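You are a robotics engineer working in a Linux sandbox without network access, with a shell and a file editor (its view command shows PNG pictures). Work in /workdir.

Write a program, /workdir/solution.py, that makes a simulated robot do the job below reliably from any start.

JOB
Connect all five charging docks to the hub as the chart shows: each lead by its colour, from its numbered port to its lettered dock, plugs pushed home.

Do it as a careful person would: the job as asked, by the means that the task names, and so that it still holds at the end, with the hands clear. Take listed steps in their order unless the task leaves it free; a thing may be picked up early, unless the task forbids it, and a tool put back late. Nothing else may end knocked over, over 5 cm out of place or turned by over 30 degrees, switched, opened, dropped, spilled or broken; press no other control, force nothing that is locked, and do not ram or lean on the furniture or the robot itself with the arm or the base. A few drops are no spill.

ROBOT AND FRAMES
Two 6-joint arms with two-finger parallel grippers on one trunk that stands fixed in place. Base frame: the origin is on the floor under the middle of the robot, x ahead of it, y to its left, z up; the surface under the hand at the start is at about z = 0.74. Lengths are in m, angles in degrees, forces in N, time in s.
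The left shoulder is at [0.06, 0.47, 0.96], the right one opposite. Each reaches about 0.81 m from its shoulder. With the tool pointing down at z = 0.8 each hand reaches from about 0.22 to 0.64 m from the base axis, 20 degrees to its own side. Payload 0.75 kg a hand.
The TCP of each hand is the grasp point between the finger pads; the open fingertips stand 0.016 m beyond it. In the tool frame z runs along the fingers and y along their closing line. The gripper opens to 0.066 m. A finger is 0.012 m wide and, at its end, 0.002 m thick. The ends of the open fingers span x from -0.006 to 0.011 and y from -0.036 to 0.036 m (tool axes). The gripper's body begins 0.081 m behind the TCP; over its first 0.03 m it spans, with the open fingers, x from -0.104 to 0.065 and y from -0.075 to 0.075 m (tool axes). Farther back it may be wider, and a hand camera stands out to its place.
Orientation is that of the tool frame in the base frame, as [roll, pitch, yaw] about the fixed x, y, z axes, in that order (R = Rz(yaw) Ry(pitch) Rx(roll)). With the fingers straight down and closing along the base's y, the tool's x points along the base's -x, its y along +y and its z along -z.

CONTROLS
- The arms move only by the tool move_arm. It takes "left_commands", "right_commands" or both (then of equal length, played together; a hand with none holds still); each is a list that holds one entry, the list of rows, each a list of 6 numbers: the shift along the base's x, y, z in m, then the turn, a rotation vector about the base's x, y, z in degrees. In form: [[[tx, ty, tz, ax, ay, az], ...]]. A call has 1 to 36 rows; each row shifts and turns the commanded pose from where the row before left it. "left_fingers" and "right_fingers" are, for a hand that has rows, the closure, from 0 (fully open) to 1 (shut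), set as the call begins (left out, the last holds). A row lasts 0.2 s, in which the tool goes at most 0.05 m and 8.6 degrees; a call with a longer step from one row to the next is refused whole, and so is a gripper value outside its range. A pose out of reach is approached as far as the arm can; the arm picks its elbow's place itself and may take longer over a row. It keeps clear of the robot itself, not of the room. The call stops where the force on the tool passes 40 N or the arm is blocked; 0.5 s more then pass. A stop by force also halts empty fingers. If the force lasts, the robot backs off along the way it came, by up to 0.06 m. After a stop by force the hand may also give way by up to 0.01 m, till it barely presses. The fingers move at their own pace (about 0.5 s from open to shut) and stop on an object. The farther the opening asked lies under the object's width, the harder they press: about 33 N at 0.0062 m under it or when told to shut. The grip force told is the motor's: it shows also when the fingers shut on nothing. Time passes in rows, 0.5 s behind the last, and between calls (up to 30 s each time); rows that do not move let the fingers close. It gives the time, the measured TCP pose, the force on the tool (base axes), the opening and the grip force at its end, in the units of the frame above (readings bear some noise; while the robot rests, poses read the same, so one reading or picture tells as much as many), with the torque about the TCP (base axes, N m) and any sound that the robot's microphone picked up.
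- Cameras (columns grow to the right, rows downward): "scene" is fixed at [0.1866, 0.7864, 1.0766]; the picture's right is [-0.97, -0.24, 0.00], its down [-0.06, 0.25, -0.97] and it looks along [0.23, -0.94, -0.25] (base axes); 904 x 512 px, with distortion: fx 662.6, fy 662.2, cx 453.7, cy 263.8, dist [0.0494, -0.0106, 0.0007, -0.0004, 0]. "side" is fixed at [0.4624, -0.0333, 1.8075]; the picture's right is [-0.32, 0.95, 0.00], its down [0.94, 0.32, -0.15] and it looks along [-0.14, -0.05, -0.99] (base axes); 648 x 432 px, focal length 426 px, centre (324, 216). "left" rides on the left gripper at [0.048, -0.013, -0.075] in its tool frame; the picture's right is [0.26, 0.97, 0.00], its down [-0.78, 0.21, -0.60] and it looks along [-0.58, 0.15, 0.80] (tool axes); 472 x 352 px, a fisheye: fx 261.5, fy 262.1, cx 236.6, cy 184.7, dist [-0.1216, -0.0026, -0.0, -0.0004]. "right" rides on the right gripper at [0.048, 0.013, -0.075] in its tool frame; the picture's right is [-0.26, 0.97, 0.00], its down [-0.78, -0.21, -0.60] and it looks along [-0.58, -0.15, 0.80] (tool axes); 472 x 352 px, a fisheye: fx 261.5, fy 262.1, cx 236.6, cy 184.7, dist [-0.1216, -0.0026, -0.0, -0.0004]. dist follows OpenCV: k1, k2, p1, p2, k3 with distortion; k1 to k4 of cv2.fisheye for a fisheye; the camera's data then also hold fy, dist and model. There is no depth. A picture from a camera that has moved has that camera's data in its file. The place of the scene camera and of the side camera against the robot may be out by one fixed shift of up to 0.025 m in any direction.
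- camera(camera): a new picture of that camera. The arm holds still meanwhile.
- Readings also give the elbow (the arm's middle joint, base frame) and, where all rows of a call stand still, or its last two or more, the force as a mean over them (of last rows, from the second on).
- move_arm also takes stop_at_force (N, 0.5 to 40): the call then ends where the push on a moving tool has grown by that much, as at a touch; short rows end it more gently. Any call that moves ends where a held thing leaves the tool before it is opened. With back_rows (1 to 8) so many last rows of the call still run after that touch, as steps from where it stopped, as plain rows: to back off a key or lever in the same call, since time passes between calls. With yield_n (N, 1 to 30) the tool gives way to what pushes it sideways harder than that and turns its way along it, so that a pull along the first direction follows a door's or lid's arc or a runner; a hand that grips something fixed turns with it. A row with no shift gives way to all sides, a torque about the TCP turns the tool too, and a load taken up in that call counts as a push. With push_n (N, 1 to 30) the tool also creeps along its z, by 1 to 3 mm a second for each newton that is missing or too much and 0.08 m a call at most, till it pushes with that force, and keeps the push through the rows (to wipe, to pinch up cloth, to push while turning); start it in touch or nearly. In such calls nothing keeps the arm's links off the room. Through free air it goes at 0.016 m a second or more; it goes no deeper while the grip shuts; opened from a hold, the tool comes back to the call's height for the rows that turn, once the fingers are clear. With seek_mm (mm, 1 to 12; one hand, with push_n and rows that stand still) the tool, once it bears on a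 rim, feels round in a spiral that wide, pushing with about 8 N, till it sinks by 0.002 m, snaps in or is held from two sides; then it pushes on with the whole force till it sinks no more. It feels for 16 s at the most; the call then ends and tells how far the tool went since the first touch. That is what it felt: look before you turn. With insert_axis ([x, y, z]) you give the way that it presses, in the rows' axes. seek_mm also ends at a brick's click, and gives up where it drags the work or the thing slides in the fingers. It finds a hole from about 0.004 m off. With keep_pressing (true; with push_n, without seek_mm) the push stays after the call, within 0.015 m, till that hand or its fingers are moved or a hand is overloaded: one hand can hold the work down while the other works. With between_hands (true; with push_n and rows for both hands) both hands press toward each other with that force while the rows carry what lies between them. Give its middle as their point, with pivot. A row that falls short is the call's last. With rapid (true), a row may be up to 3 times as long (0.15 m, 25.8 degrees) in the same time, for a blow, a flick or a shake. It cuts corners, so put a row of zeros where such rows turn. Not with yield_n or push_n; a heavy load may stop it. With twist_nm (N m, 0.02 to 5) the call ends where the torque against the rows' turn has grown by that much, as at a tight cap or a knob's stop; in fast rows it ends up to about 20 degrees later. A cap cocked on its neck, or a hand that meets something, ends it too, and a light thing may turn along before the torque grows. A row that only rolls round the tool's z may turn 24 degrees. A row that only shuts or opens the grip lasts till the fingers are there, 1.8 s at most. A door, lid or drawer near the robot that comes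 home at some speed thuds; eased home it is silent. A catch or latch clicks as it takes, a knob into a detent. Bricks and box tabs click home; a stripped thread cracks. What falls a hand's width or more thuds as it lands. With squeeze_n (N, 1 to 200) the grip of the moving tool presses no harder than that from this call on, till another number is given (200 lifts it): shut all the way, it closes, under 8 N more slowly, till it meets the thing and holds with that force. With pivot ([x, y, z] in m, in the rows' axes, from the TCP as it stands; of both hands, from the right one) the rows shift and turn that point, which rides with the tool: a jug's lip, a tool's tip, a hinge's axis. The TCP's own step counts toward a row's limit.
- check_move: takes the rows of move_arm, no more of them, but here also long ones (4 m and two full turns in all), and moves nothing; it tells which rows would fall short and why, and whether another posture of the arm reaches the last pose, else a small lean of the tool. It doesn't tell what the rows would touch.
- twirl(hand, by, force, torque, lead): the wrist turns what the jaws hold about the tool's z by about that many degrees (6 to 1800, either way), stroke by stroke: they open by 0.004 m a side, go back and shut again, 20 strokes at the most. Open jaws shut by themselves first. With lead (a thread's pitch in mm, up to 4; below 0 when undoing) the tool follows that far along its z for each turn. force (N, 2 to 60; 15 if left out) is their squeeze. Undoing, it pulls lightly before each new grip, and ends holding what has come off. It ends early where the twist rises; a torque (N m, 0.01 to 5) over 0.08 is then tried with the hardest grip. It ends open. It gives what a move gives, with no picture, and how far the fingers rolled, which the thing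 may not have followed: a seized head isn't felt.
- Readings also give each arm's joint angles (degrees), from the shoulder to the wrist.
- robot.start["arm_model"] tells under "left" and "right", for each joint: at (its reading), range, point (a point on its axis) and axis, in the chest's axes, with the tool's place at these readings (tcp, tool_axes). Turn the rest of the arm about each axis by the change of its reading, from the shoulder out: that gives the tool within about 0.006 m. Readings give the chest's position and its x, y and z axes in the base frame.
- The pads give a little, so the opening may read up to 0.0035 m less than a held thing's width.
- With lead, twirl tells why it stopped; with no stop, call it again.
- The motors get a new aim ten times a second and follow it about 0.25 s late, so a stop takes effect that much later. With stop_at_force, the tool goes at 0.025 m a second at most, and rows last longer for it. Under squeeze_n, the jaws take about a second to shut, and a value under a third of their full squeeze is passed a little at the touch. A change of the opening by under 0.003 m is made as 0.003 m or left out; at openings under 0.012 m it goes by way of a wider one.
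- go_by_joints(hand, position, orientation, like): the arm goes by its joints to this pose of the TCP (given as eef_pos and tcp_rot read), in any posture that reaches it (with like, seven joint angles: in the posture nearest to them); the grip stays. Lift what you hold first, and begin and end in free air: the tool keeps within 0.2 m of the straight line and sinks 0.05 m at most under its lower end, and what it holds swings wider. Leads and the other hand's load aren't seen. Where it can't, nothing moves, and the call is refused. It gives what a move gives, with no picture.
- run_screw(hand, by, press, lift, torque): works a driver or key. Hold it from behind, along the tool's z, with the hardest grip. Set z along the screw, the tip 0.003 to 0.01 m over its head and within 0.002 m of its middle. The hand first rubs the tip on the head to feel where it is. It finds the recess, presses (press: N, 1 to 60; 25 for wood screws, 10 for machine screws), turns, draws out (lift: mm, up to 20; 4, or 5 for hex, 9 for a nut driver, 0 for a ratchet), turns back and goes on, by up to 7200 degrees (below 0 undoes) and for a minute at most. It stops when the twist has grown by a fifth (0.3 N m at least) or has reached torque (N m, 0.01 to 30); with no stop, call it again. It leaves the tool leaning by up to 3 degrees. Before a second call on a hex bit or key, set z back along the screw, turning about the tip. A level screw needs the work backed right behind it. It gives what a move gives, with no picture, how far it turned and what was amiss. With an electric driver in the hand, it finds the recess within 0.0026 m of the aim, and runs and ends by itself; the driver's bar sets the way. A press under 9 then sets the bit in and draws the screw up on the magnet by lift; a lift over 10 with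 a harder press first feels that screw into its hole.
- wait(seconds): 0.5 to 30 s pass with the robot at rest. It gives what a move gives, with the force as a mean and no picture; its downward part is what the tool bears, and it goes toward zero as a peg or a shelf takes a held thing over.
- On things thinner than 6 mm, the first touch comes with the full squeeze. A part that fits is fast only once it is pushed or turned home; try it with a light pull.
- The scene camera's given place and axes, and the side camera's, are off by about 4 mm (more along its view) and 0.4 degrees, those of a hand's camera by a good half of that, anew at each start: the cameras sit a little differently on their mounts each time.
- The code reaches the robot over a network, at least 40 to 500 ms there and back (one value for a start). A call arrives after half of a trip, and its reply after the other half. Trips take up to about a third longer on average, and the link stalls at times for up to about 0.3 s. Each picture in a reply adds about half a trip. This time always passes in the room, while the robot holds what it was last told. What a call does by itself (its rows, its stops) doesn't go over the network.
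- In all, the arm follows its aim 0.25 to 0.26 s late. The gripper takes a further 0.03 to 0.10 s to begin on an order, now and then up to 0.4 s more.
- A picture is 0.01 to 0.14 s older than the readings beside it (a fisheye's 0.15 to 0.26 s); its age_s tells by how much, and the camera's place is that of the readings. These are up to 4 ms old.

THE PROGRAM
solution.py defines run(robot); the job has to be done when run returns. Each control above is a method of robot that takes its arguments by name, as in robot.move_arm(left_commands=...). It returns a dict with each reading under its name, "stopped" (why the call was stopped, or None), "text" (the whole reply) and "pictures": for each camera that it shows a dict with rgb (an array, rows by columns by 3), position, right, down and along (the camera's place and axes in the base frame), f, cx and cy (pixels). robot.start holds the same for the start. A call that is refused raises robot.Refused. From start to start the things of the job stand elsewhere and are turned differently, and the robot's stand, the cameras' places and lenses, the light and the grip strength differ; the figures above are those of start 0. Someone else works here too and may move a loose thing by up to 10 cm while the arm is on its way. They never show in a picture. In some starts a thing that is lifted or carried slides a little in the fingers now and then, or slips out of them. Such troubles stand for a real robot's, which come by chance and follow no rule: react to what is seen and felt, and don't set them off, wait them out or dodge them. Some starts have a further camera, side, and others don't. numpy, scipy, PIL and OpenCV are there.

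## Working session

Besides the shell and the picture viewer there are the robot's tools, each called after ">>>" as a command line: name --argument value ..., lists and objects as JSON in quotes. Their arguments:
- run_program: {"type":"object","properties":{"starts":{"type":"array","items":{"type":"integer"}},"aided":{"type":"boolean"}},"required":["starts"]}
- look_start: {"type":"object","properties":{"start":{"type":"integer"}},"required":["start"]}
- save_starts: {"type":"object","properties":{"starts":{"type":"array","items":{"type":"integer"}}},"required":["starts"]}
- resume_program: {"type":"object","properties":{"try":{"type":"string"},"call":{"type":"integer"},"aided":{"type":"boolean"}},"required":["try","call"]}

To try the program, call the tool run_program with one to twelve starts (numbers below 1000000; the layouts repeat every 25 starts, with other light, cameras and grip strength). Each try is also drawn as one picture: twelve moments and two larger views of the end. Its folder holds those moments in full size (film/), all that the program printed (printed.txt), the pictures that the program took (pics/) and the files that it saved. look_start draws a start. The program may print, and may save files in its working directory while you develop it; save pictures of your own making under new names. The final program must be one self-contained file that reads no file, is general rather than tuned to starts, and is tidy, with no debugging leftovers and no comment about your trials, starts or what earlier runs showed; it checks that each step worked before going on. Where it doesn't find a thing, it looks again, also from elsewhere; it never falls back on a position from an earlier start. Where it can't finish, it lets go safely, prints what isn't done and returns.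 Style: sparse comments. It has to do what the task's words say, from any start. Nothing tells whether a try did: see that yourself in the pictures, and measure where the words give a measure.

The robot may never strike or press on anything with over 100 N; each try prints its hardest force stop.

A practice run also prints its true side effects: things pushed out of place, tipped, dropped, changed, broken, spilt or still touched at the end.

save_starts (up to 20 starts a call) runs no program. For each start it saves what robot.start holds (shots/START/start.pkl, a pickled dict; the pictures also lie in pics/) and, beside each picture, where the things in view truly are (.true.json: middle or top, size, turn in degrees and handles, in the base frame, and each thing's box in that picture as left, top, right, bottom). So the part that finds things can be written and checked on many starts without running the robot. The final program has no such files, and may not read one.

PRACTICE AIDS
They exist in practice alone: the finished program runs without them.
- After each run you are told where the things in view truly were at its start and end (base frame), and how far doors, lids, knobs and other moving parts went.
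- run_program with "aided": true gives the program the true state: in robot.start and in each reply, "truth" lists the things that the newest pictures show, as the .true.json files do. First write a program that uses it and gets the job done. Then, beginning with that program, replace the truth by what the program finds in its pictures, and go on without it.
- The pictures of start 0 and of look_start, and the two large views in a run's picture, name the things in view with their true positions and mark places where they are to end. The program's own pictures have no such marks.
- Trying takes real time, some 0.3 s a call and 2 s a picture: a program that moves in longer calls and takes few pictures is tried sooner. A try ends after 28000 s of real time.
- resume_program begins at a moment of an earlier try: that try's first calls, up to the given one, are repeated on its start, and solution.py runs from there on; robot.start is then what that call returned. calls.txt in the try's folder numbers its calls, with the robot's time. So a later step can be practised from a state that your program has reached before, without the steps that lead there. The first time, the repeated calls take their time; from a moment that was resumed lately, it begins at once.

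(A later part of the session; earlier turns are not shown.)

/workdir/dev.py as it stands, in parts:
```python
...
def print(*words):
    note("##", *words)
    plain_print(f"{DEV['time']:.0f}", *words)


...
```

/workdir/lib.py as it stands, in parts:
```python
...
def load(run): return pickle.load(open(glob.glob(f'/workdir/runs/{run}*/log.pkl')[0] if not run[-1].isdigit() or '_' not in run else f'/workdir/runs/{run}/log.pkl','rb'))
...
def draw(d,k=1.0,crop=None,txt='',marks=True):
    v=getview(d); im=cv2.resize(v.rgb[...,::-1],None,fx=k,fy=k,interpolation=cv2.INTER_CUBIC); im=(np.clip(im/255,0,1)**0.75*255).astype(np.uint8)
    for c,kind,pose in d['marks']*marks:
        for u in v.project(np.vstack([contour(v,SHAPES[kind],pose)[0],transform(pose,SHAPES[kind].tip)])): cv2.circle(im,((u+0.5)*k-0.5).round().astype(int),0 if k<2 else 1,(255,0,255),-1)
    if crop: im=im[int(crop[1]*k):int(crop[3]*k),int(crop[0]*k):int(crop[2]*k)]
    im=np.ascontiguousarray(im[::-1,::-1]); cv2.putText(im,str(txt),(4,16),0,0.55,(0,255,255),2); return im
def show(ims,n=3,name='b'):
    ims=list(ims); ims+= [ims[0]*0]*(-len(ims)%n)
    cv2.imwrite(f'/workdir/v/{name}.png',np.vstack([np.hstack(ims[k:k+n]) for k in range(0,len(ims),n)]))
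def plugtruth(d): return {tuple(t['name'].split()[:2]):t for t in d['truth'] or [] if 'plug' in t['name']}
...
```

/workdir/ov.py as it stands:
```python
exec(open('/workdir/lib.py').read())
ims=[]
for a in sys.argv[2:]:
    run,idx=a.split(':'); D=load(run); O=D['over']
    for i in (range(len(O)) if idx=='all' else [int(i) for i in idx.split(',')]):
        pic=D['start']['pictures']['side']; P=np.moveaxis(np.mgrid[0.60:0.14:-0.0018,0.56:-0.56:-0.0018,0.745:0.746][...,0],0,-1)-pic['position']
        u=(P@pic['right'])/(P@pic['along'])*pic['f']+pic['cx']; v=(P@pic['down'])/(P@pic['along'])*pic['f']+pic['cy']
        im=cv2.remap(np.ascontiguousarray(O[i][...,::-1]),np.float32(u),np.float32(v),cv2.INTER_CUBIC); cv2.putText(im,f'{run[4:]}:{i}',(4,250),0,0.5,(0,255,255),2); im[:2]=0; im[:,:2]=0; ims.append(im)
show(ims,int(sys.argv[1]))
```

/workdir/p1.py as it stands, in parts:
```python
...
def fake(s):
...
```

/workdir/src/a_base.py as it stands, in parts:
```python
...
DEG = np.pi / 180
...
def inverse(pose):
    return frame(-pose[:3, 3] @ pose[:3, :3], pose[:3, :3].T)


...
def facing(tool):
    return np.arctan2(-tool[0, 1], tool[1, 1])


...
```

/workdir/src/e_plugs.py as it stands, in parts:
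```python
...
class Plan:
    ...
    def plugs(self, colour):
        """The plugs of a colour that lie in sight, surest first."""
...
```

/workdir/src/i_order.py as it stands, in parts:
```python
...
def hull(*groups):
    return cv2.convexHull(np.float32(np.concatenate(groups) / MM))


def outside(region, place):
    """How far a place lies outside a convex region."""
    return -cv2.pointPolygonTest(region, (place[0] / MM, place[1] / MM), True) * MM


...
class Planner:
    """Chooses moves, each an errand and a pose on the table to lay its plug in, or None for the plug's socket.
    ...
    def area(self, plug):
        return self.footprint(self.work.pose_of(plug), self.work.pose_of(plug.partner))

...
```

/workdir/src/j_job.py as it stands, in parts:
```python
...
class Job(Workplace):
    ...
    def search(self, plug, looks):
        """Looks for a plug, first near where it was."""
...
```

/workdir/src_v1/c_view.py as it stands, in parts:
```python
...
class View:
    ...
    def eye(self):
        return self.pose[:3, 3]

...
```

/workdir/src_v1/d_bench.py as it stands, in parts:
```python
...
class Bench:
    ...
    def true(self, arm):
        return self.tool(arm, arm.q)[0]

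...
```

```bash
cd /workdir; cat src/d_bench.py
```

```text
# ---------------------------------------------------------------- hub and docks

def box(low, high):
    return np.array([(x, y, z) for x in (low[0], high[0]) for y in (low[1], high[1]) for z in (low[2], high[2])])


def box_edges(low, high, polarity):
    edges, ends = [], np.array([low, high])
    for along in range(3):
        first, second = (along + 1) % 3, (along + 2) % 3
        for i, j in np.ndindex(2, 2):
            line = ends.copy()
            line[:, first], line[:, second] = ends[i, first], ends[j, second]
            faces = np.eye(3)[[first, second]] * [[2 * i - 1], [2 * j - 1]]
            count = int((high[along] - low[along]) / (5 * MM))
            edges.append(straight_edge(*line, count, -polarity * faces.sum(0), faces))
    return edges


class Hub:
    """The hub's shape, from the foot of its front's middle."""
    LOW, HIGH = np.array([[0, -97, 0], [74, 97, 55]]) * MM
    SOCKETS = np.array([(0, 36 * k, 32.1) for k in (2, 1, 0, -1, -2)]) * MM
    BODIES = [box(LOW, HIGH)]
    LABELS, LABEL_PLACES = "12345", [((20.5, 0, 22.9), X, 26), ((0, 0, 14), Z, 13.2)]
    KIND = "flat"

    @classmethod
    def edges(cls):
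        edges = box_edges(cls.LOW, cls.HIGH, -1)
        for socket in cls.SOCKETS:
            corners = socket + np.array([(0, 1, 1), (0, 1, -1), (0, -1, -1), (0, -1, 1)]) * (0, 6.9 * MM, 3.1 * MM)
            edges += [straight_edge(corners[k - 1], corners[k], 3 if k % 2 else 5, 0, -X, line=True) for k in range(4)]
        return np.concatenate(edges)


class Dock:
    """A dock's shape with its battery, from the foot of its front's middle."""
    LOW, HIGH = np.array([[0, -25.6, 0], [63.3, 25.6, 50.2]]) * MM
    SOCKETS = np.array([(0, 0, 32.4)]) * MM
    BODIES = [box(LOW, HIGH), box((40, -7, 50), (54, 7, 100)) * MM]
    LABELS, LABEL_PLACES = "ABCDE", [((18.5, 0, 17.8), X, 23), ((0, 0, -21.1), Z, 14.6)]
    KIND = "round"

    @classmethod
    def edges(cls):
        edges = box_edges(cls.LOW, cls.HIGH, 1)
        for angle in np.arange(12) * 30 * DEG:
            outward = rot(angle * X) @ Y
            point, tangent = cls.SOCKETS[0] + 2.9 * MM * outward, np.cross(X, outward) * MM
            edges.append(straight_edge(point - tangent, point + tangent, 1, outward, -X))
        battery = np.array([(47, 0, 58), (47, 0, 98)]) * MM
        return np.concatenate(edges + [straight_edge(*battery, 5, side, 0, 7 * MM) for side in (Y, -Y)])


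class Bench:
    """A Kalman filter over where the hub and docks stand and how each hand's true pose differs from its reading.

    For each arm it holds joint offsets, flex under gravity, a shift of the base and a part that changes with posture.
    """
    OFFSETS, FLEX, BASE, LOCAL = slice(0, 6), slice(6, 9), slice(9, 12), slice(12, 18)
    SPREAD = np.r_[np.radians([1.5, 1.5, 2, 3, 3, 3.5, 0.7, 0.7, 0.7]), np.full(3, 3 * MM),
                   np.radians([0.2, 0.25, 0.3, 0.5, 0.5, 0.5])]
    SIZE = len(SPREAD)

    def __init__(self, arms):
        self.first = {arm: k * self.SIZE for k, arm in enumerate(arms)}
        self.state, self.cov = np.zeros(2 * self.SIZE), np.diag(np.tile(self.SPREAD, 2) ** 2)
        self.last_q = {arm: arm.q for arm in arms}
        self.parts, self.edges = [], np.zeros(0, EDGE)

    def places(self, state=None):
        flat = (self.state if state is None else state)[2 * self.SIZE:].reshape(-1, 2)
        return np.c_[flat, np.full(len(flat), TABLE)]

    def front(self):
        return self.places()[:, 0].min()

    def bodies(self):
        return [body + place for part, place in zip(self.parts, self.places()) for body in part.BODIES]

    def tool(self, arm, q, state=None):
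        """The tool's true pose at the read joint angles, and its Jacobian by the arm's part of the state."""
        own = (self.state if state is None else state)[self.first[arm]:][:self.SIZE]
        flex = np.zeros((6, 3))
        flex[[1, 2, 4], [0, 1, 2]] = arm.chain.forward(q)[1][2, [1, 2, 4]] / [0.4, 0.4, 0.15]
        pose, jacobian = arm.chain.forward(q + own[self.OFFSETS] + flex @ own[self.FLEX] + own[self.LOCAL])
        return shifted(pose, own[self.BASE]), np.c_[jacobian, jacobian @ flex, np.eye(6, 3), jacobian]

    def true(self, arm):
        return self.tool(arm, arm.q)[0]

    def reading_for(self, arm, pose):
        """What the arm reads when its tool truly has this pose."""
        q = arm.chain.solve(pose, arm.rest)
        for _ in range(3):
            reading = twisted(arm.chain.forward(q)[0], twist(self.tool(arm, q)[0], pose))
            q = arm.chain.solve(reading, q)
        return reading

    def camera(self, view, state):
        """Sets the view's pose; gives the Jacobian of that pose by the state."""
        tool, by_own = self.tool(view.arm, view.q, state)
        view.pose = tool @ view.arm.mount
        jacobian = np.zeros((6, len(state)))
        by_own[:3] += np.cross(by_own[3:].T, view.eye - tool[:3, 3]).T
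        jacobian[:, self.first[view.arm]:][:, :self.SIZE] = by_own
        return jacobian

    def advance(self, view):
        """Lets the posture-bound part of the error fade with the way that the arm has come."""
        kept = np.exp(-np.linalg.norm(view.q - self.last_q[view.arm]) / 1.2 - 0.015)
        self.last_q[view.arm] = view.q
        local = np.arange(self.SIZE)[self.LOCAL] + self.first[view.arm]
        self.state[local] *= kept
        self.cov[local] *= kept
        self.cov[:, local] *= kept
        self.cov[local, local] += (1 - kept ** 2) * self.SPREAD[self.LOCAL] ** 2
        self.camera(view, self.state)

    def visible(self, view, edges, places):
        """The edges in sight, as they lie in the room."""
        edges = edges.copy()
        edges["point"] += places[edges["part"]]
        sight = unit(view.eye - edges["point"])
        sideways = unit(edges["bright"] - sight * (sight * edges["bright"]).sum(1, keepdims=True)) * [1, 1, 0]
        edges["point"] += edges["radius"][:, None] * unit(sideways)
        facing = (edges["faces"] @ sight[..., None])[..., 0]
        on_face = (edges["faces"][:, 0] == edges["faces"][:, 1]).all(1)
        seen = np.where(on_face, facing[:, 0] > 0.3, (facing.prod(1) < 0) & (facing.max(1) > 0.15))
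        seen = (seen | (edges["radius"] > 0)) & view.shows(edges["point"])
        for part, place in zip(self.parts, places):
            hits = (np.array([part.LOW + MM, part.HIGH - MM])[:, None] + place - edges["point"]) / (sight + 1e-12)
            seen &= hits.min(0).max(1) > np.minimum(hits.max(0).min(1), np.where(hits.max(0).min(1) > 0, 9, -9))
        return edges[seen]

    def guesses(self, view, count, tries):
        """States drawn from the filter's belief whose edges fall best on the picture's gradients."""
        by_state = self.camera(view, self.state)
        edges = self.visible(view, self.edges[~self.edges["line"]], self.places())
        if len(edges) < 6:
            return []
        edges = edges[::len(edges) // 150 + 1]
        normal = view.normals(edges["point"], edges["tangent"], edges["bright"])[1]
        root, dice = np.linalg.cholesky(self.cov), np.random.default_rng(0)
        draws = 1.3 * dice.standard_normal((tries, len(self.state)))
        for sigma, keep in ((4, 40), (2.5, 40), (1.5, 0)):
            changes = draws @ root.T
            twists, shifts = changes @ by_state.T, changes[:, 2 * self.SIZE:].reshape(len(draws), -1, 2)
            points = edges["point"] - view.eye - twists[:, None, :3]
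            points[..., :2] += shifts[:, edges["part"]]
            uv = view.pixels(points @ (Rotation.from_rotvec(twists[:, 3:]).as_matrix() @ view.pose[:3, :3]))
            order = np.argsort(-(sample(view.slopes(sigma), uv) * normal).sum((1, 2)))
            if keep:
                jitter = min(0.6, sigma / np.sqrt(uv.var(0).mean()))
                draws = np.repeat(draws[order[:keep]], 25, 0)
                draws += jitter * dice.standard_normal(draws.shape) * (np.arange(len(draws)) % 25 > 0)[:, None]
        chosen = []
        for index in order:
            if len(chosen) < count and all(np.abs(uv[index] - uv[other]).mean() > 2.5 for other in chosen):
                chosen.append(index)
        return list(self.state + changes[chosen])

    def align(self, view, state, reaches):
        """Fits the state to the edges near it; gives its score, the state, its information and the edges' weights."""
        prior = np.linalg.inv(self.cov)
        for reach in reaches:
            self.camera(view, state)
            start = self.places(state)
            edges = self.visible(view, self.edges, start)
            if len(edges) < 6:
                return -np.inf, state, prior, edges, np.zeros(len(edges))
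            target, normal, strength = view.match(edges, reach)
            for _ in range(3):
                by_state = self.camera(view, state)
                points = edges["point"] + (self.places(state) - start)[edges["part"]]
                residual, gradient = view.misfit(points, target, normal)
                jacobian = np.c_[-gradient, np.cross(gradient, points - view.eye)] @ by_state
                for axis in range(2):
                    jacobian[np.arange(len(edges)), 2 * self.SIZE + 2 * edges["part"] + axis] = gradient[:, axis]
                weight = strength * robust(residual, 0.6 * reach)
                information = prior + (jacobian.T * weight) @ jacobian
                state = state - np.linalg.solve(information, jacobian.T @ (weight * residual) + prior @ (state - self.state))
        return weight.sum() - 0.5 * (state - self.state) @ prior @ (state - self.state), state, information, edges, weight

    def track(self, view, count=3, tries=1000, needed=0.3):
        """Corrects the filter and the view's pose by the picture, if enough of the newest part or of all fits."""
        starts = [self.state] + (self.guesses(view, count, tries) if count else [])
        fits = [self.align(view, state, (5, 3, 2, 1.5)) for state in starts]
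        score, state, information, edges, weight = max(fits, key=lambda fit: fit[0])
        view.fit = score / max(len(edges), 1)
        if score > 8 and view.fit > needed:
            self.state, self.cov = state, np.linalg.inv((information + information.T) / 2)
            view.tracked = True
        self.camera(view, self.state)
        return view.tracked

    def add(self, part, place, spread):
        edges = part.edges()
        edges["part"] = len(self.parts)
        self.parts, self.edges = self.parts + [part], np.concatenate([self.edges, edges])
        self.state, self.cov = np.r_[self.state, place[:2]], np.pad(self.cov, (0, 2))
        self.cov[-2:, -2:] = np.diag(np.square(spread))

    def find_hub(self, view):
        before = self.parts, self.edges, self.state, self.cov
        ahead = view.eye + 0.28 * unit(view.pose[:3, 2] * [1, 1, 0])
        self.add(Hub, ahead, (0.03, 0.08))
        if not self.track(view, 8, 12000, 0.45):
            self.parts, self.edges, self.state, self.cov = before

    def find_docks(self, view):
        """Looks along the hub's row for docks that are not known yet."""
        grid = np.mgrid[-0.03:0.031:0.005, -0.55:0.55:0.003, 0:1].reshape(3, -1).T + self.places()[0]
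        edges = Dock.edges()
        points = grid[:, None] + edges["point"] + edges["radius"][:, None] * edges["bright"]
        facing = np.einsum("gei,eki->gek", view.eye - points, edges["faces"])
        uv, normal = view.normals(points.reshape(-1, 3), *(np.tile(edges[key], (len(grid), 1)) for key in ("tangent", "bright")))
        agreement = (sample(view.slopes(1.5), uv) * normal).sum(1).reshape(len(grid), -1)
        frontal = np.abs(grid[:, 1] - view.eye[1]) < 0.8 * (grid[:, 0] - view.eye[0])
        scores = (agreement * (facing.prod(2) <= 0)).sum(1) * view.shows(grid + Dock.SOCKETS[0]) * frontal
        for _ in range(7):
            for part, place in zip(self.parts, self.places()):
                scores[np.abs(grid[:, 1] - place[1]) < part.HIGH[1] + 1.2 * Dock.HIGH[1]] = 0
            best = scores.argmax()
            if len(self.parts) > len(Dock.LABELS) or scores[best] < 4:
                return
            scores[np.abs(grid[:, 1] - grid[best, 1]) < 0.012] = 0
            before = self.parts, self.edges, self.state, self.cov
            self.add(Dock, grid[best], (0.008, 0.005))
            *_, state, information, seen, weight = self.align(view, self.state, (4, 3, 2, 1.5))
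            own = seen["part"] == len(self.parts) - 1
            hole = own & (seen["faces"] == -X).all((1, 2))
            labels = label_scores(view, Dock, self.places(state)[-1] + Dock.SOCKETS[0])
            if own.sum() > 30 and weight[own].mean() > 0.35 and weight[hole].sum() > 5 and any(
                    fit.max() > 0.55 for fit, _ in labels):
                self.state = np.r_[self.state[:-2], state[-2:]]
            else:
                self.parts, self.edges, self.state, self.cov = before
            self.camera(view, self.state)
```

```bash
cd /workdir; python3 - <<'E'
exec(open('/workdir/lib.py').read())
D=load('015_start12'); ims=[draw(D['views'][i],1,None,f'12:{i}') for i in (80,82,83,88)]
for i in (81,82,83,87,88,89): v=D['views'][i]; print(i,(v['pose']@inverse(v['mount']))[:3,3]*1000,v['seen'].get(('red','round'),np.eye(4))[:3,3]*1000, v['width'], plugtruth(v).get(('red','round'),{}).get('centre'))
D=load('015_start5'); ims+=[draw(D['views'][i],1,None,f'5:{i}') for i in (10,30,31,32,33,34,35,36)]
show(ims,4)
E
grep -n -m14 -E "view (9|10|3[0-6]) |blue lead" runs/015_start5/notes.txt | cut -c1-120
```

```text
81 [371.  189.5 929.1] [0. 0. 0.] 0.0655 [0.412, 0.246, 0.749]
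82 [503.3 350.4 865.2] [414. 244. 746.] 0.0266 [0.412, 0.246, 0.749]
83 [561.6 426.9 892.5] [0. 0. 0.] 0.0655 [0.412, 0.246, 0.749]
87 [366.3 297.7 890.9] [0. 0. 0.] 0.0655 [0.412, 0.246, 0.749]
88 [498.5 271.3 823. ] [415. 243. 746.] 0.0266 [0.412, 0.246, 0.749]
89 [409.2 212.1 881.5] [0. 0. 0.] 0.066 [0.412, 0.246, 0.749]
10:      [view 9 call 25 t 51 right fit 0.54]
13:      [view 10 call 27 t 55 right fit 0.56]
60:the blue lead's flat plug 4 right 22 from [ 381. -219.  745.] -20 via (array([280.9,   0. ]), 27)
63:## another lead lies by the blue lead's flat plug
64:the blue lead's flat plug 4 right 0 from [ 381. -218.  745.] -21 via (array([ 280.9, -300. ]), 42)
70:      [view 30 call 97 t 165 right fit 0.53]
72:      [view 31 call 99 t 169 right fit 0.71]
73:      [view 32 call 103 t 175 right fit 0.67]
75:      [view 33 call 106 t 179 right fit 0.36]
77:      [view 34 call 108 t 184 right fit 0.61]
80:      [view 35 call 110 t 188 right fit 0.66]
82:      [view 36 call 112 t 191 right fit 0.68]
218:the blue lead's round plug B right 34 from [ 347. -301.  746.] -12 via (array([295.9, -50. ]), 6)
220:## the blue lead's round plug is not where it was
```

View /workdir/v/b.png

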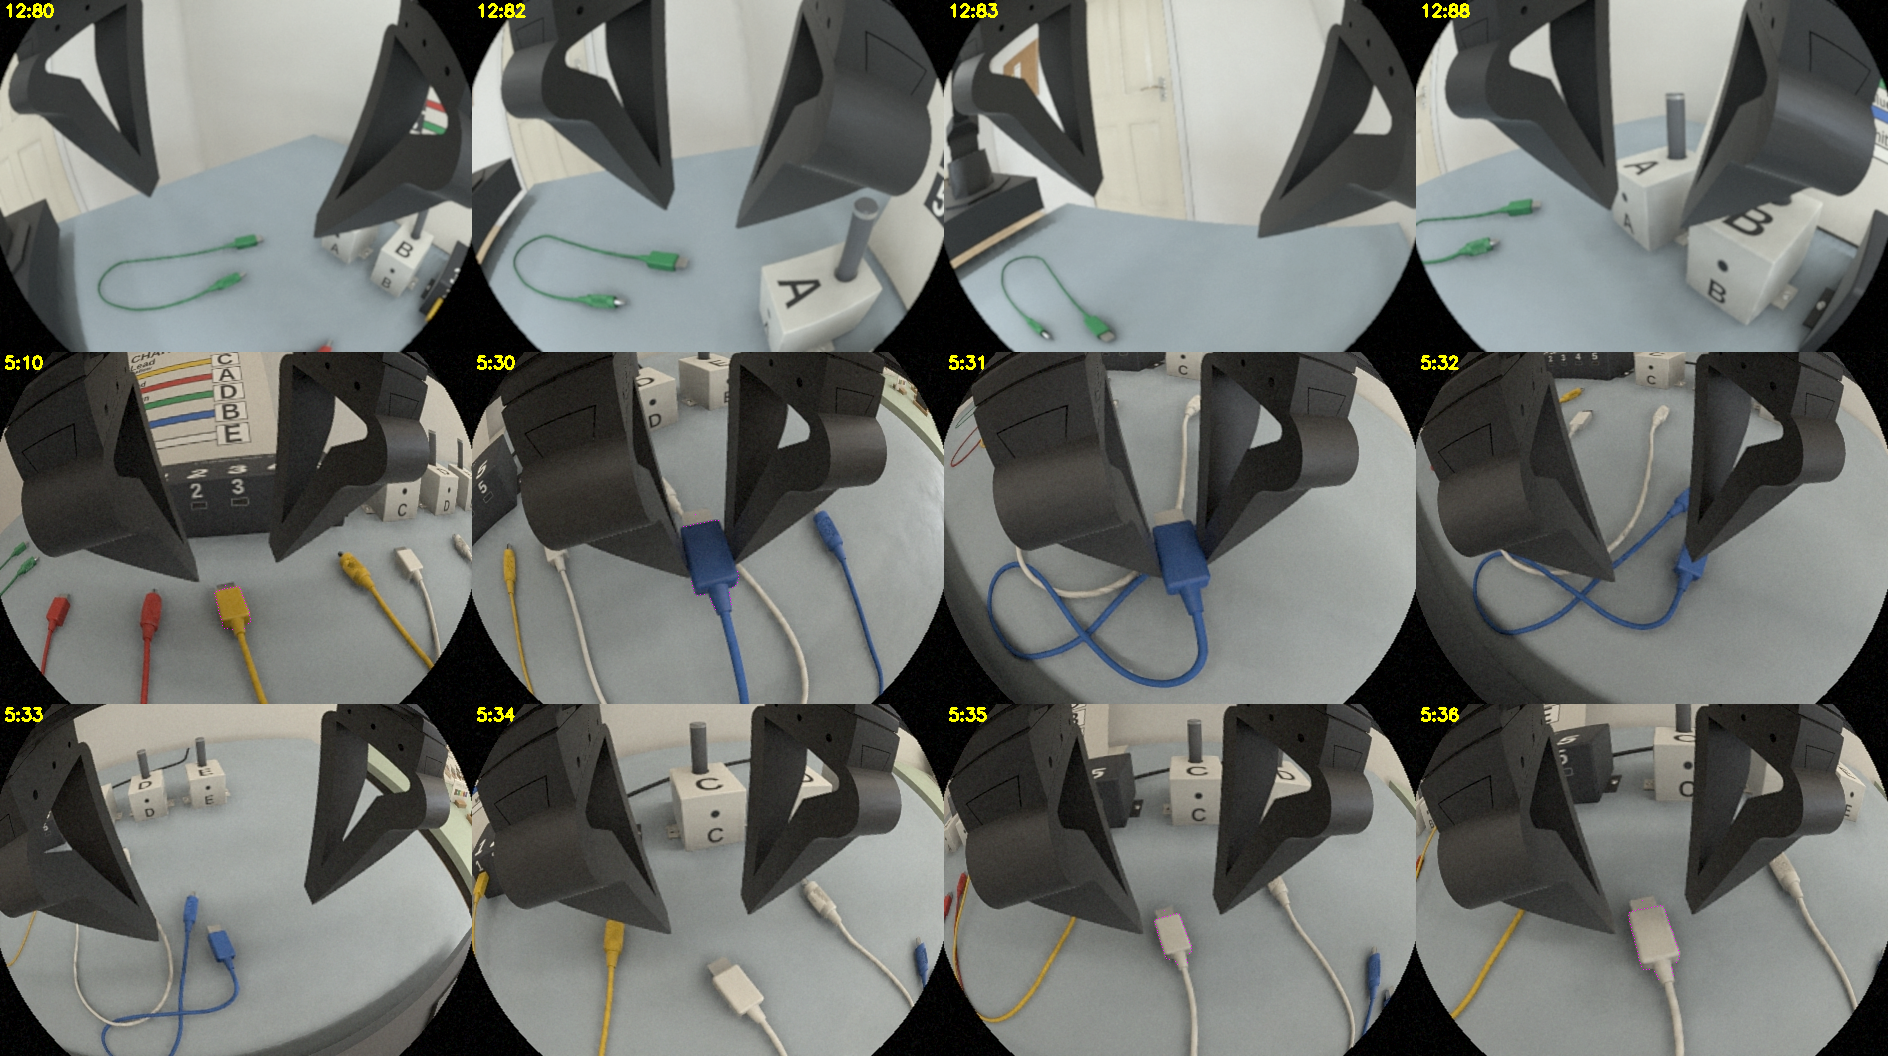

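```bash
cd /workdir; python3 - <<'E'
exec(open('/workdir/lib.py').read())
D=load('015_start12')
for i in range(76,91):
    v=D['views'][i]; T=v['pose']@inverse(v['mount']); print(i,T[:3,3]*1000,'yaw',round(facing(T)/DEG),'z',T[:3,2]*100,'q',v['q']/DEG)
print(D['start']['text'][:1500])
E
sed -n 350,368p runs/015_start12/calls.txt | tr '\n' ';'
```

```text
76 [499.7 343.7 787.4] yaw 2 z [ 15.3   0.7 -98.8] q [ 17.6  31.2 100.5  -6.6  41.3  22.4]
77 [498.8 344.1 786.1] yaw 2 z [ 55.6   1.9 -83.1] q [ 21.8  26.5 119.6 -82.6  14.4  99.8]
78 [404.5 255.5 836.1] yaw -30 z [ 50.5 -30.9 -80.6] q [  32.    11.2  133.9 -168.8    2.7  167.9]
79 [503.9 374.7 915.3] yaw 19 z [ 63.3  17.2 -75.5] q [ 22.4   8.8 118.3 -56.1  30.6  84.7]
80 [374.5 278.8 932.6] yaw 47 z [ 13.4  47.1 -87.2] q [ 44.8  14.9 100.4 -27.7  82.2  95.4]
81 [371.  189.5 929.1] yaw 48 z [ 11.6  47.8 -87.1] q [ 52.6  27.2  81.7 -24.5  91.9  99.5]
82 [503.3 350.4 865.2] yaw 71 z [ -8.2  49.  -86.8] q [ 25.5  38.5  74.6 -26.   86.5  98.2]
83 [561.6 426.9 892.5] yaw 103 z [-37.7  54.3 -75. ] q [ 14.9  66.1  20.7 -32.7 124.1 100.4]
84 [508.3 296.8 870.8] yaw 19 z [ 22.6  33.1 -91.6] q [ 30.8  30.   86.7 -28.2  65.3  58.4]
85 [440.1 207.8 909.7] yaw 21 z [ 39.5  32.  -86.1] q [ 47.3  23.3  92.3 -35.6  67.4  79. ]
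86 [510.1 209.8 876.1] yaw 22 z [ 39.1  32.5 -86.1] q [ 41.2  34.9  79.2 -35.5  65.9  73.6]
87 [366.3 297.7 890.9] yaw 19 z [ 24.3  31.3 -91.8] q [ 42.4   8.6 116.6 -29.3  61.   73.5]
88 [498.5 271.3 823. ] yaw 42 z [ 25.4  44.7 -85.8] q [ 36.6  38.1  84.9 -36.   66.7  91.4]
89 [409.2 212.1 881.5] yaw 1 z [  8.3  -5.  -99.5] q [ 36.8  18.7 100.1  -2.5  57.   36.8]
90 [393.1 233.6 819.2] yaw 24 z [ 24.   10.  -96.6] q [ 42.   21.5 111.7 -22.5  43.4  79.8]
time: 0.0
left_eef_pos: [0.3125, 0.1677, 1.076]
left_tcp_rot: [179.0, -0.7, 179.9]
left_wrist_force: [-0.3, 0.5, 0.2]
left_torque: [-0.03, -0.01, -0.02]
left_width: 0.066
left_finger_force: 0.0
left_joint angles: [50.2, 7.7, 0.0, 77.2, -0.1, 96.3, 50.1]
left_elbow: [0.1241, 0.394, 1.249]
right_eef_pos: [0.3381, -0.0994, 0.9704]
right_tcp_rot: [-179.0, -0.8, -179.6]
right_wrist_force: [-0.1, -0.4, -0.5]
right_torque: [-0.01, -0.02, 0.03]
right_width: 0.066
right_finger_force: 0.0
right_joint angles: [53.1, 22.7, 0.0, 75.6, 0.0, 82.9, 52.7]
right_elbow: [0.163, -0.333, 1.2139]
chest position: [-0.0002, -0.0, 0.9599]
chest axes: [[1.0, 0.0, 0.0], [0.0, 1.0, 0.0], [0.0, 0.0, 1.0]]
350 504.4 s move_arm;351 505.7 s move_arm;352 507.2 s move_arm;353 508.6 s move_arm;354 510.0 s move_arm;355 511.6 s move_arm;356 513.2 s move_arm;357 514.5 s move_arm;358 516.0 s move_arm;359 518.6 s move_arm;360 518.9 s camera;361 525.7 s move_arm;362 526.9 s move_arm;363 530.3 s move_arm;364 530.5 s camera;365 535.9 s move_arm;366 536.1 s camera;367 541.1 s move_arm;368 541.4 s camera;
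```

```bash
cd /workdir; python3 - <<'E'
exec(open('/workdir/lib.py').read())
import json
ims=[]
for r,i in (('015_start5',9),('015_start24',9),('015_start24',10),('015_start9',9),('015_start12',9),('015_start3',9)):
    D=load(r); ims.append(draw(D['views'][i],1.3,None,f'{r}:{i}'))
show(ims,3)
for s in range(25):
    T={}
    for f in glob.glob(f'/workdir/shots/{s}/pics/*.true.json'):
        for t in json.load(open(f))['things']: T[t['name']]=t
    print(s,[(n[:-5],t['foot_top_z'][1]) for n,t in T.items() if n.endswith('lead') and t['foot_top_z'][1]>0.7485],end='; ')
print(T['red lead'])
E
```

```text
Traceback (most recent call last):
  File "<stdin>", line 11, in <module>
KeyError: 'foot_top_z'
```

View /workdir/v/b.png

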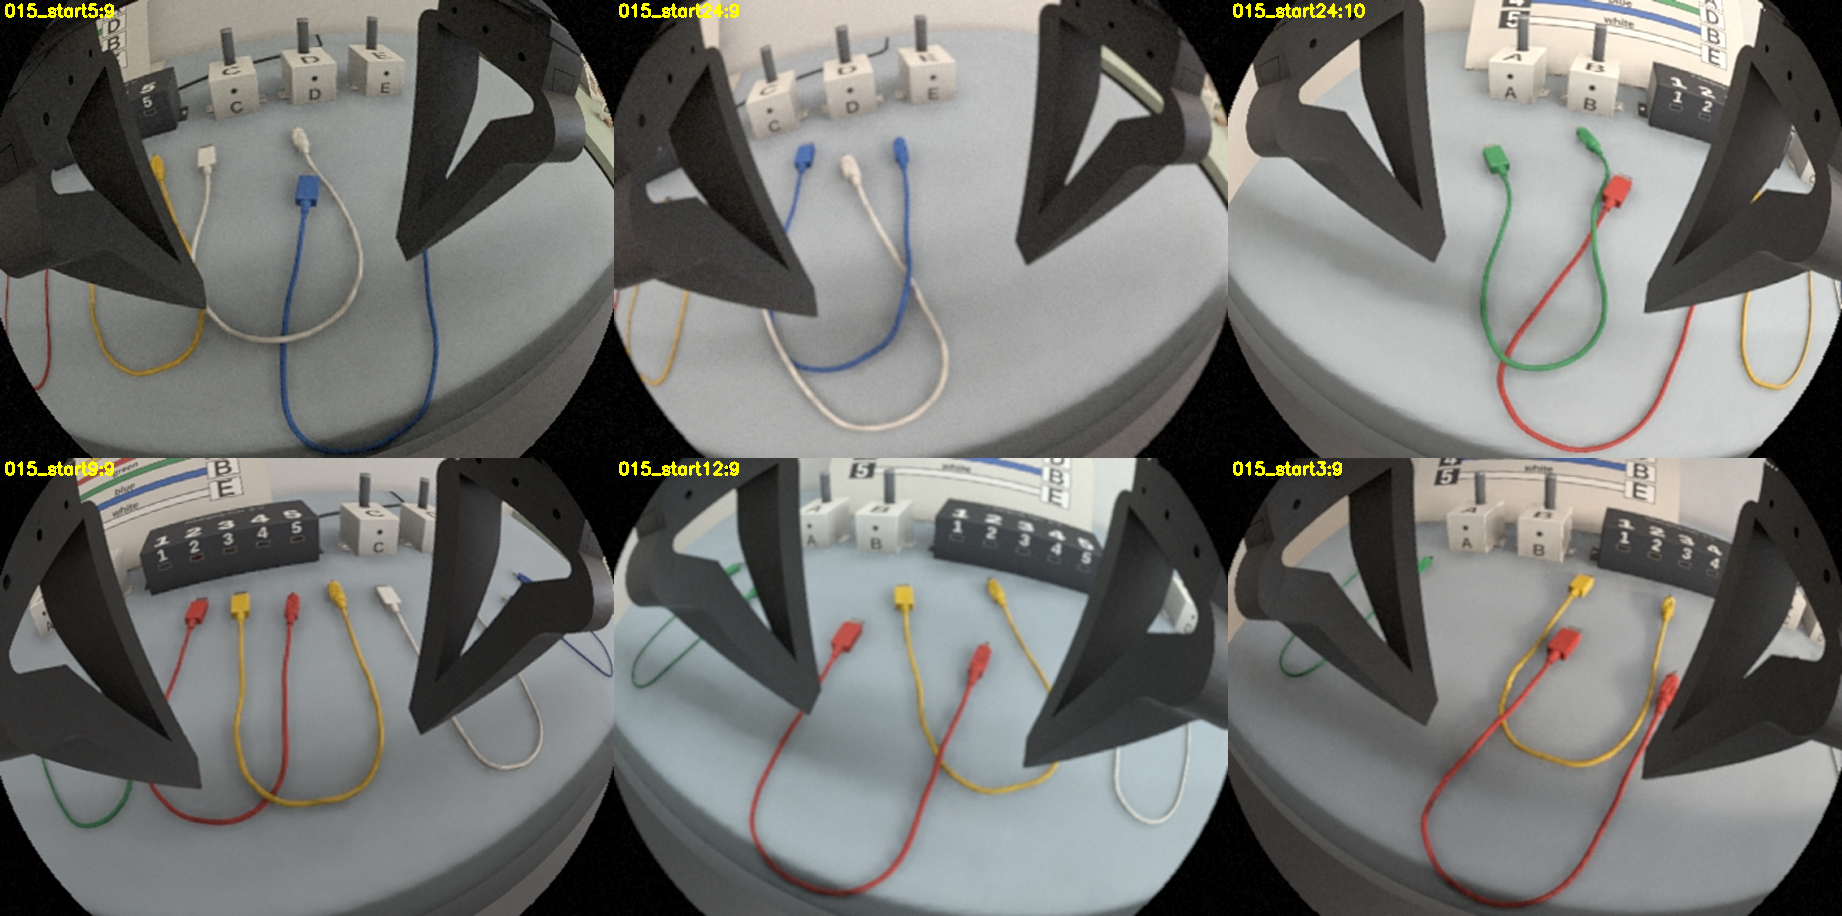

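```bash
cd /workdir; python3 - <<'E'
exec(open('/workdir/p1.py').read().split("if __name__")[0])
for s in range(25):
    T={}
    for f in glob.glob(f'/workdir/shots/{s}/pics/*.true.json'):
        for t in json.load(open(f))['things']: T[t['name']]=t
    job=fake(s); P=Planner(job)
    ins=[f'{p.colour[0]}{p.kind[0]}<{q.colour[0]}' for p in job.plugs for q in job.plugs[::2] if p.colour!=q.colour and outside(hull(P.area(q)),p.seen.place)<0.022]
    print(s,ins,[(n[0],round(t['size'][2]*1000)) for n,t in T.items() if n.endswith('lead') and t['size'][2]>0.0075])
print(T['red lead'])
E
```

```text
Traceback (most recent call last):
  File "<stdin>", line 8, in <module>
KeyError: 'size'
```

```bash
cd /workdir; python3 - <<'E'
exec(open('/workdir/p1.py').read().split("if __name__")[0])
for s in range(25):
    T={}
    for f in glob.glob(f'/workdir/shots/{s}/pics/*.true.json'):
        for t in json.load(open(f))['things']: T[t['name']]=t
    job=fake(s); P=Planner(job)
    ins=[f'{p.colour[0]}{p.kind[0]}<{q.colour[0]}' for p in job.plugs for q in job.plugs[::2] if p.colour!=q.colour and outside(hull(P.area(q)),p.seen.place)<0.022]
    print(s,*ins,'| top',*[n[0]+str(round(t['centre'][2]*1000)-742) for n,t in T.items() if n.endswith('lead') and t['centre'][2]>0.7425])
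print(T['red lead'])
E
```

```text
0 | top
1 gr<r | top r1
2 | top
3 rf<y rr<y | top r1 b2
4 gr<r | top r1
5 bf<w | top w2
6 wf<y | top w1
7 rr<y yf<r | top r1
8 rr<y | top y1
9 rr<y yf<r | top y1
10 rr<y | top r1
11 yr<w bf<w | top r1 g1 w2
12 rr<y | top r1
13 wf<y | top r1 g1
14 wr<b | top
15 rf<g | top r1 y2
16 | top
17 rr<y | top y1
18 rr<y yf<r bf<w br<w | top r1 w1
19 bf<w | top b1
20 bf<w | top
21 | top
22 | top r3
23 br<w | top b1
24 rf<g wr<b | top b1 g2 w1
{'name': 'red lead', 'centre': [0.278, 0.112, 0.742], 'corners': [[0.381, 0.128, 0.745], [0.236, 0.165, 0.742], [0.21, 0.099, 0.742], [0.355, 0.042, 0.746]], 'top_z': 0.746, 'box': [192, -20, 337, 111]}
```

```bash
cd /workdir; python3 - <<'E'
exec(open('/workdir/lib.py').read())
import re
ims=[]
for r,ov in (('015_start2',(13,14)),('015_start10',(13,20)),('015_start0',(9,12))):
    D=load(r); last=0
    for l in open(f'runs/{r}/notes.txt'):
        m=re.search(r'view (\d+)',l)
        if m: last=int(m[1])
        m=re.search(r'over (\d+)',l)
        if m and int(m[1]) in ov: ims.append(draw(D['views'][last],1,None,f'{r}:{last}'))
show(ims,3,'c')
E
python3 ov.py 3 015_start2:13,14,16 015_start10:13,14,22; python3 -c "
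import cv2,numpy as np
a=cv2.imread('/workdir/v/b.png');b=cv2.imread('/workdir/v/c.png');b=cv2.resize(b,(a.shape[1],b.shape[0]*a.shape[1]//b.shape[1]));cv2.imwrite('/workdir/v/b.png',np.vstack([a,b]))"
```

```text
(no output)
```

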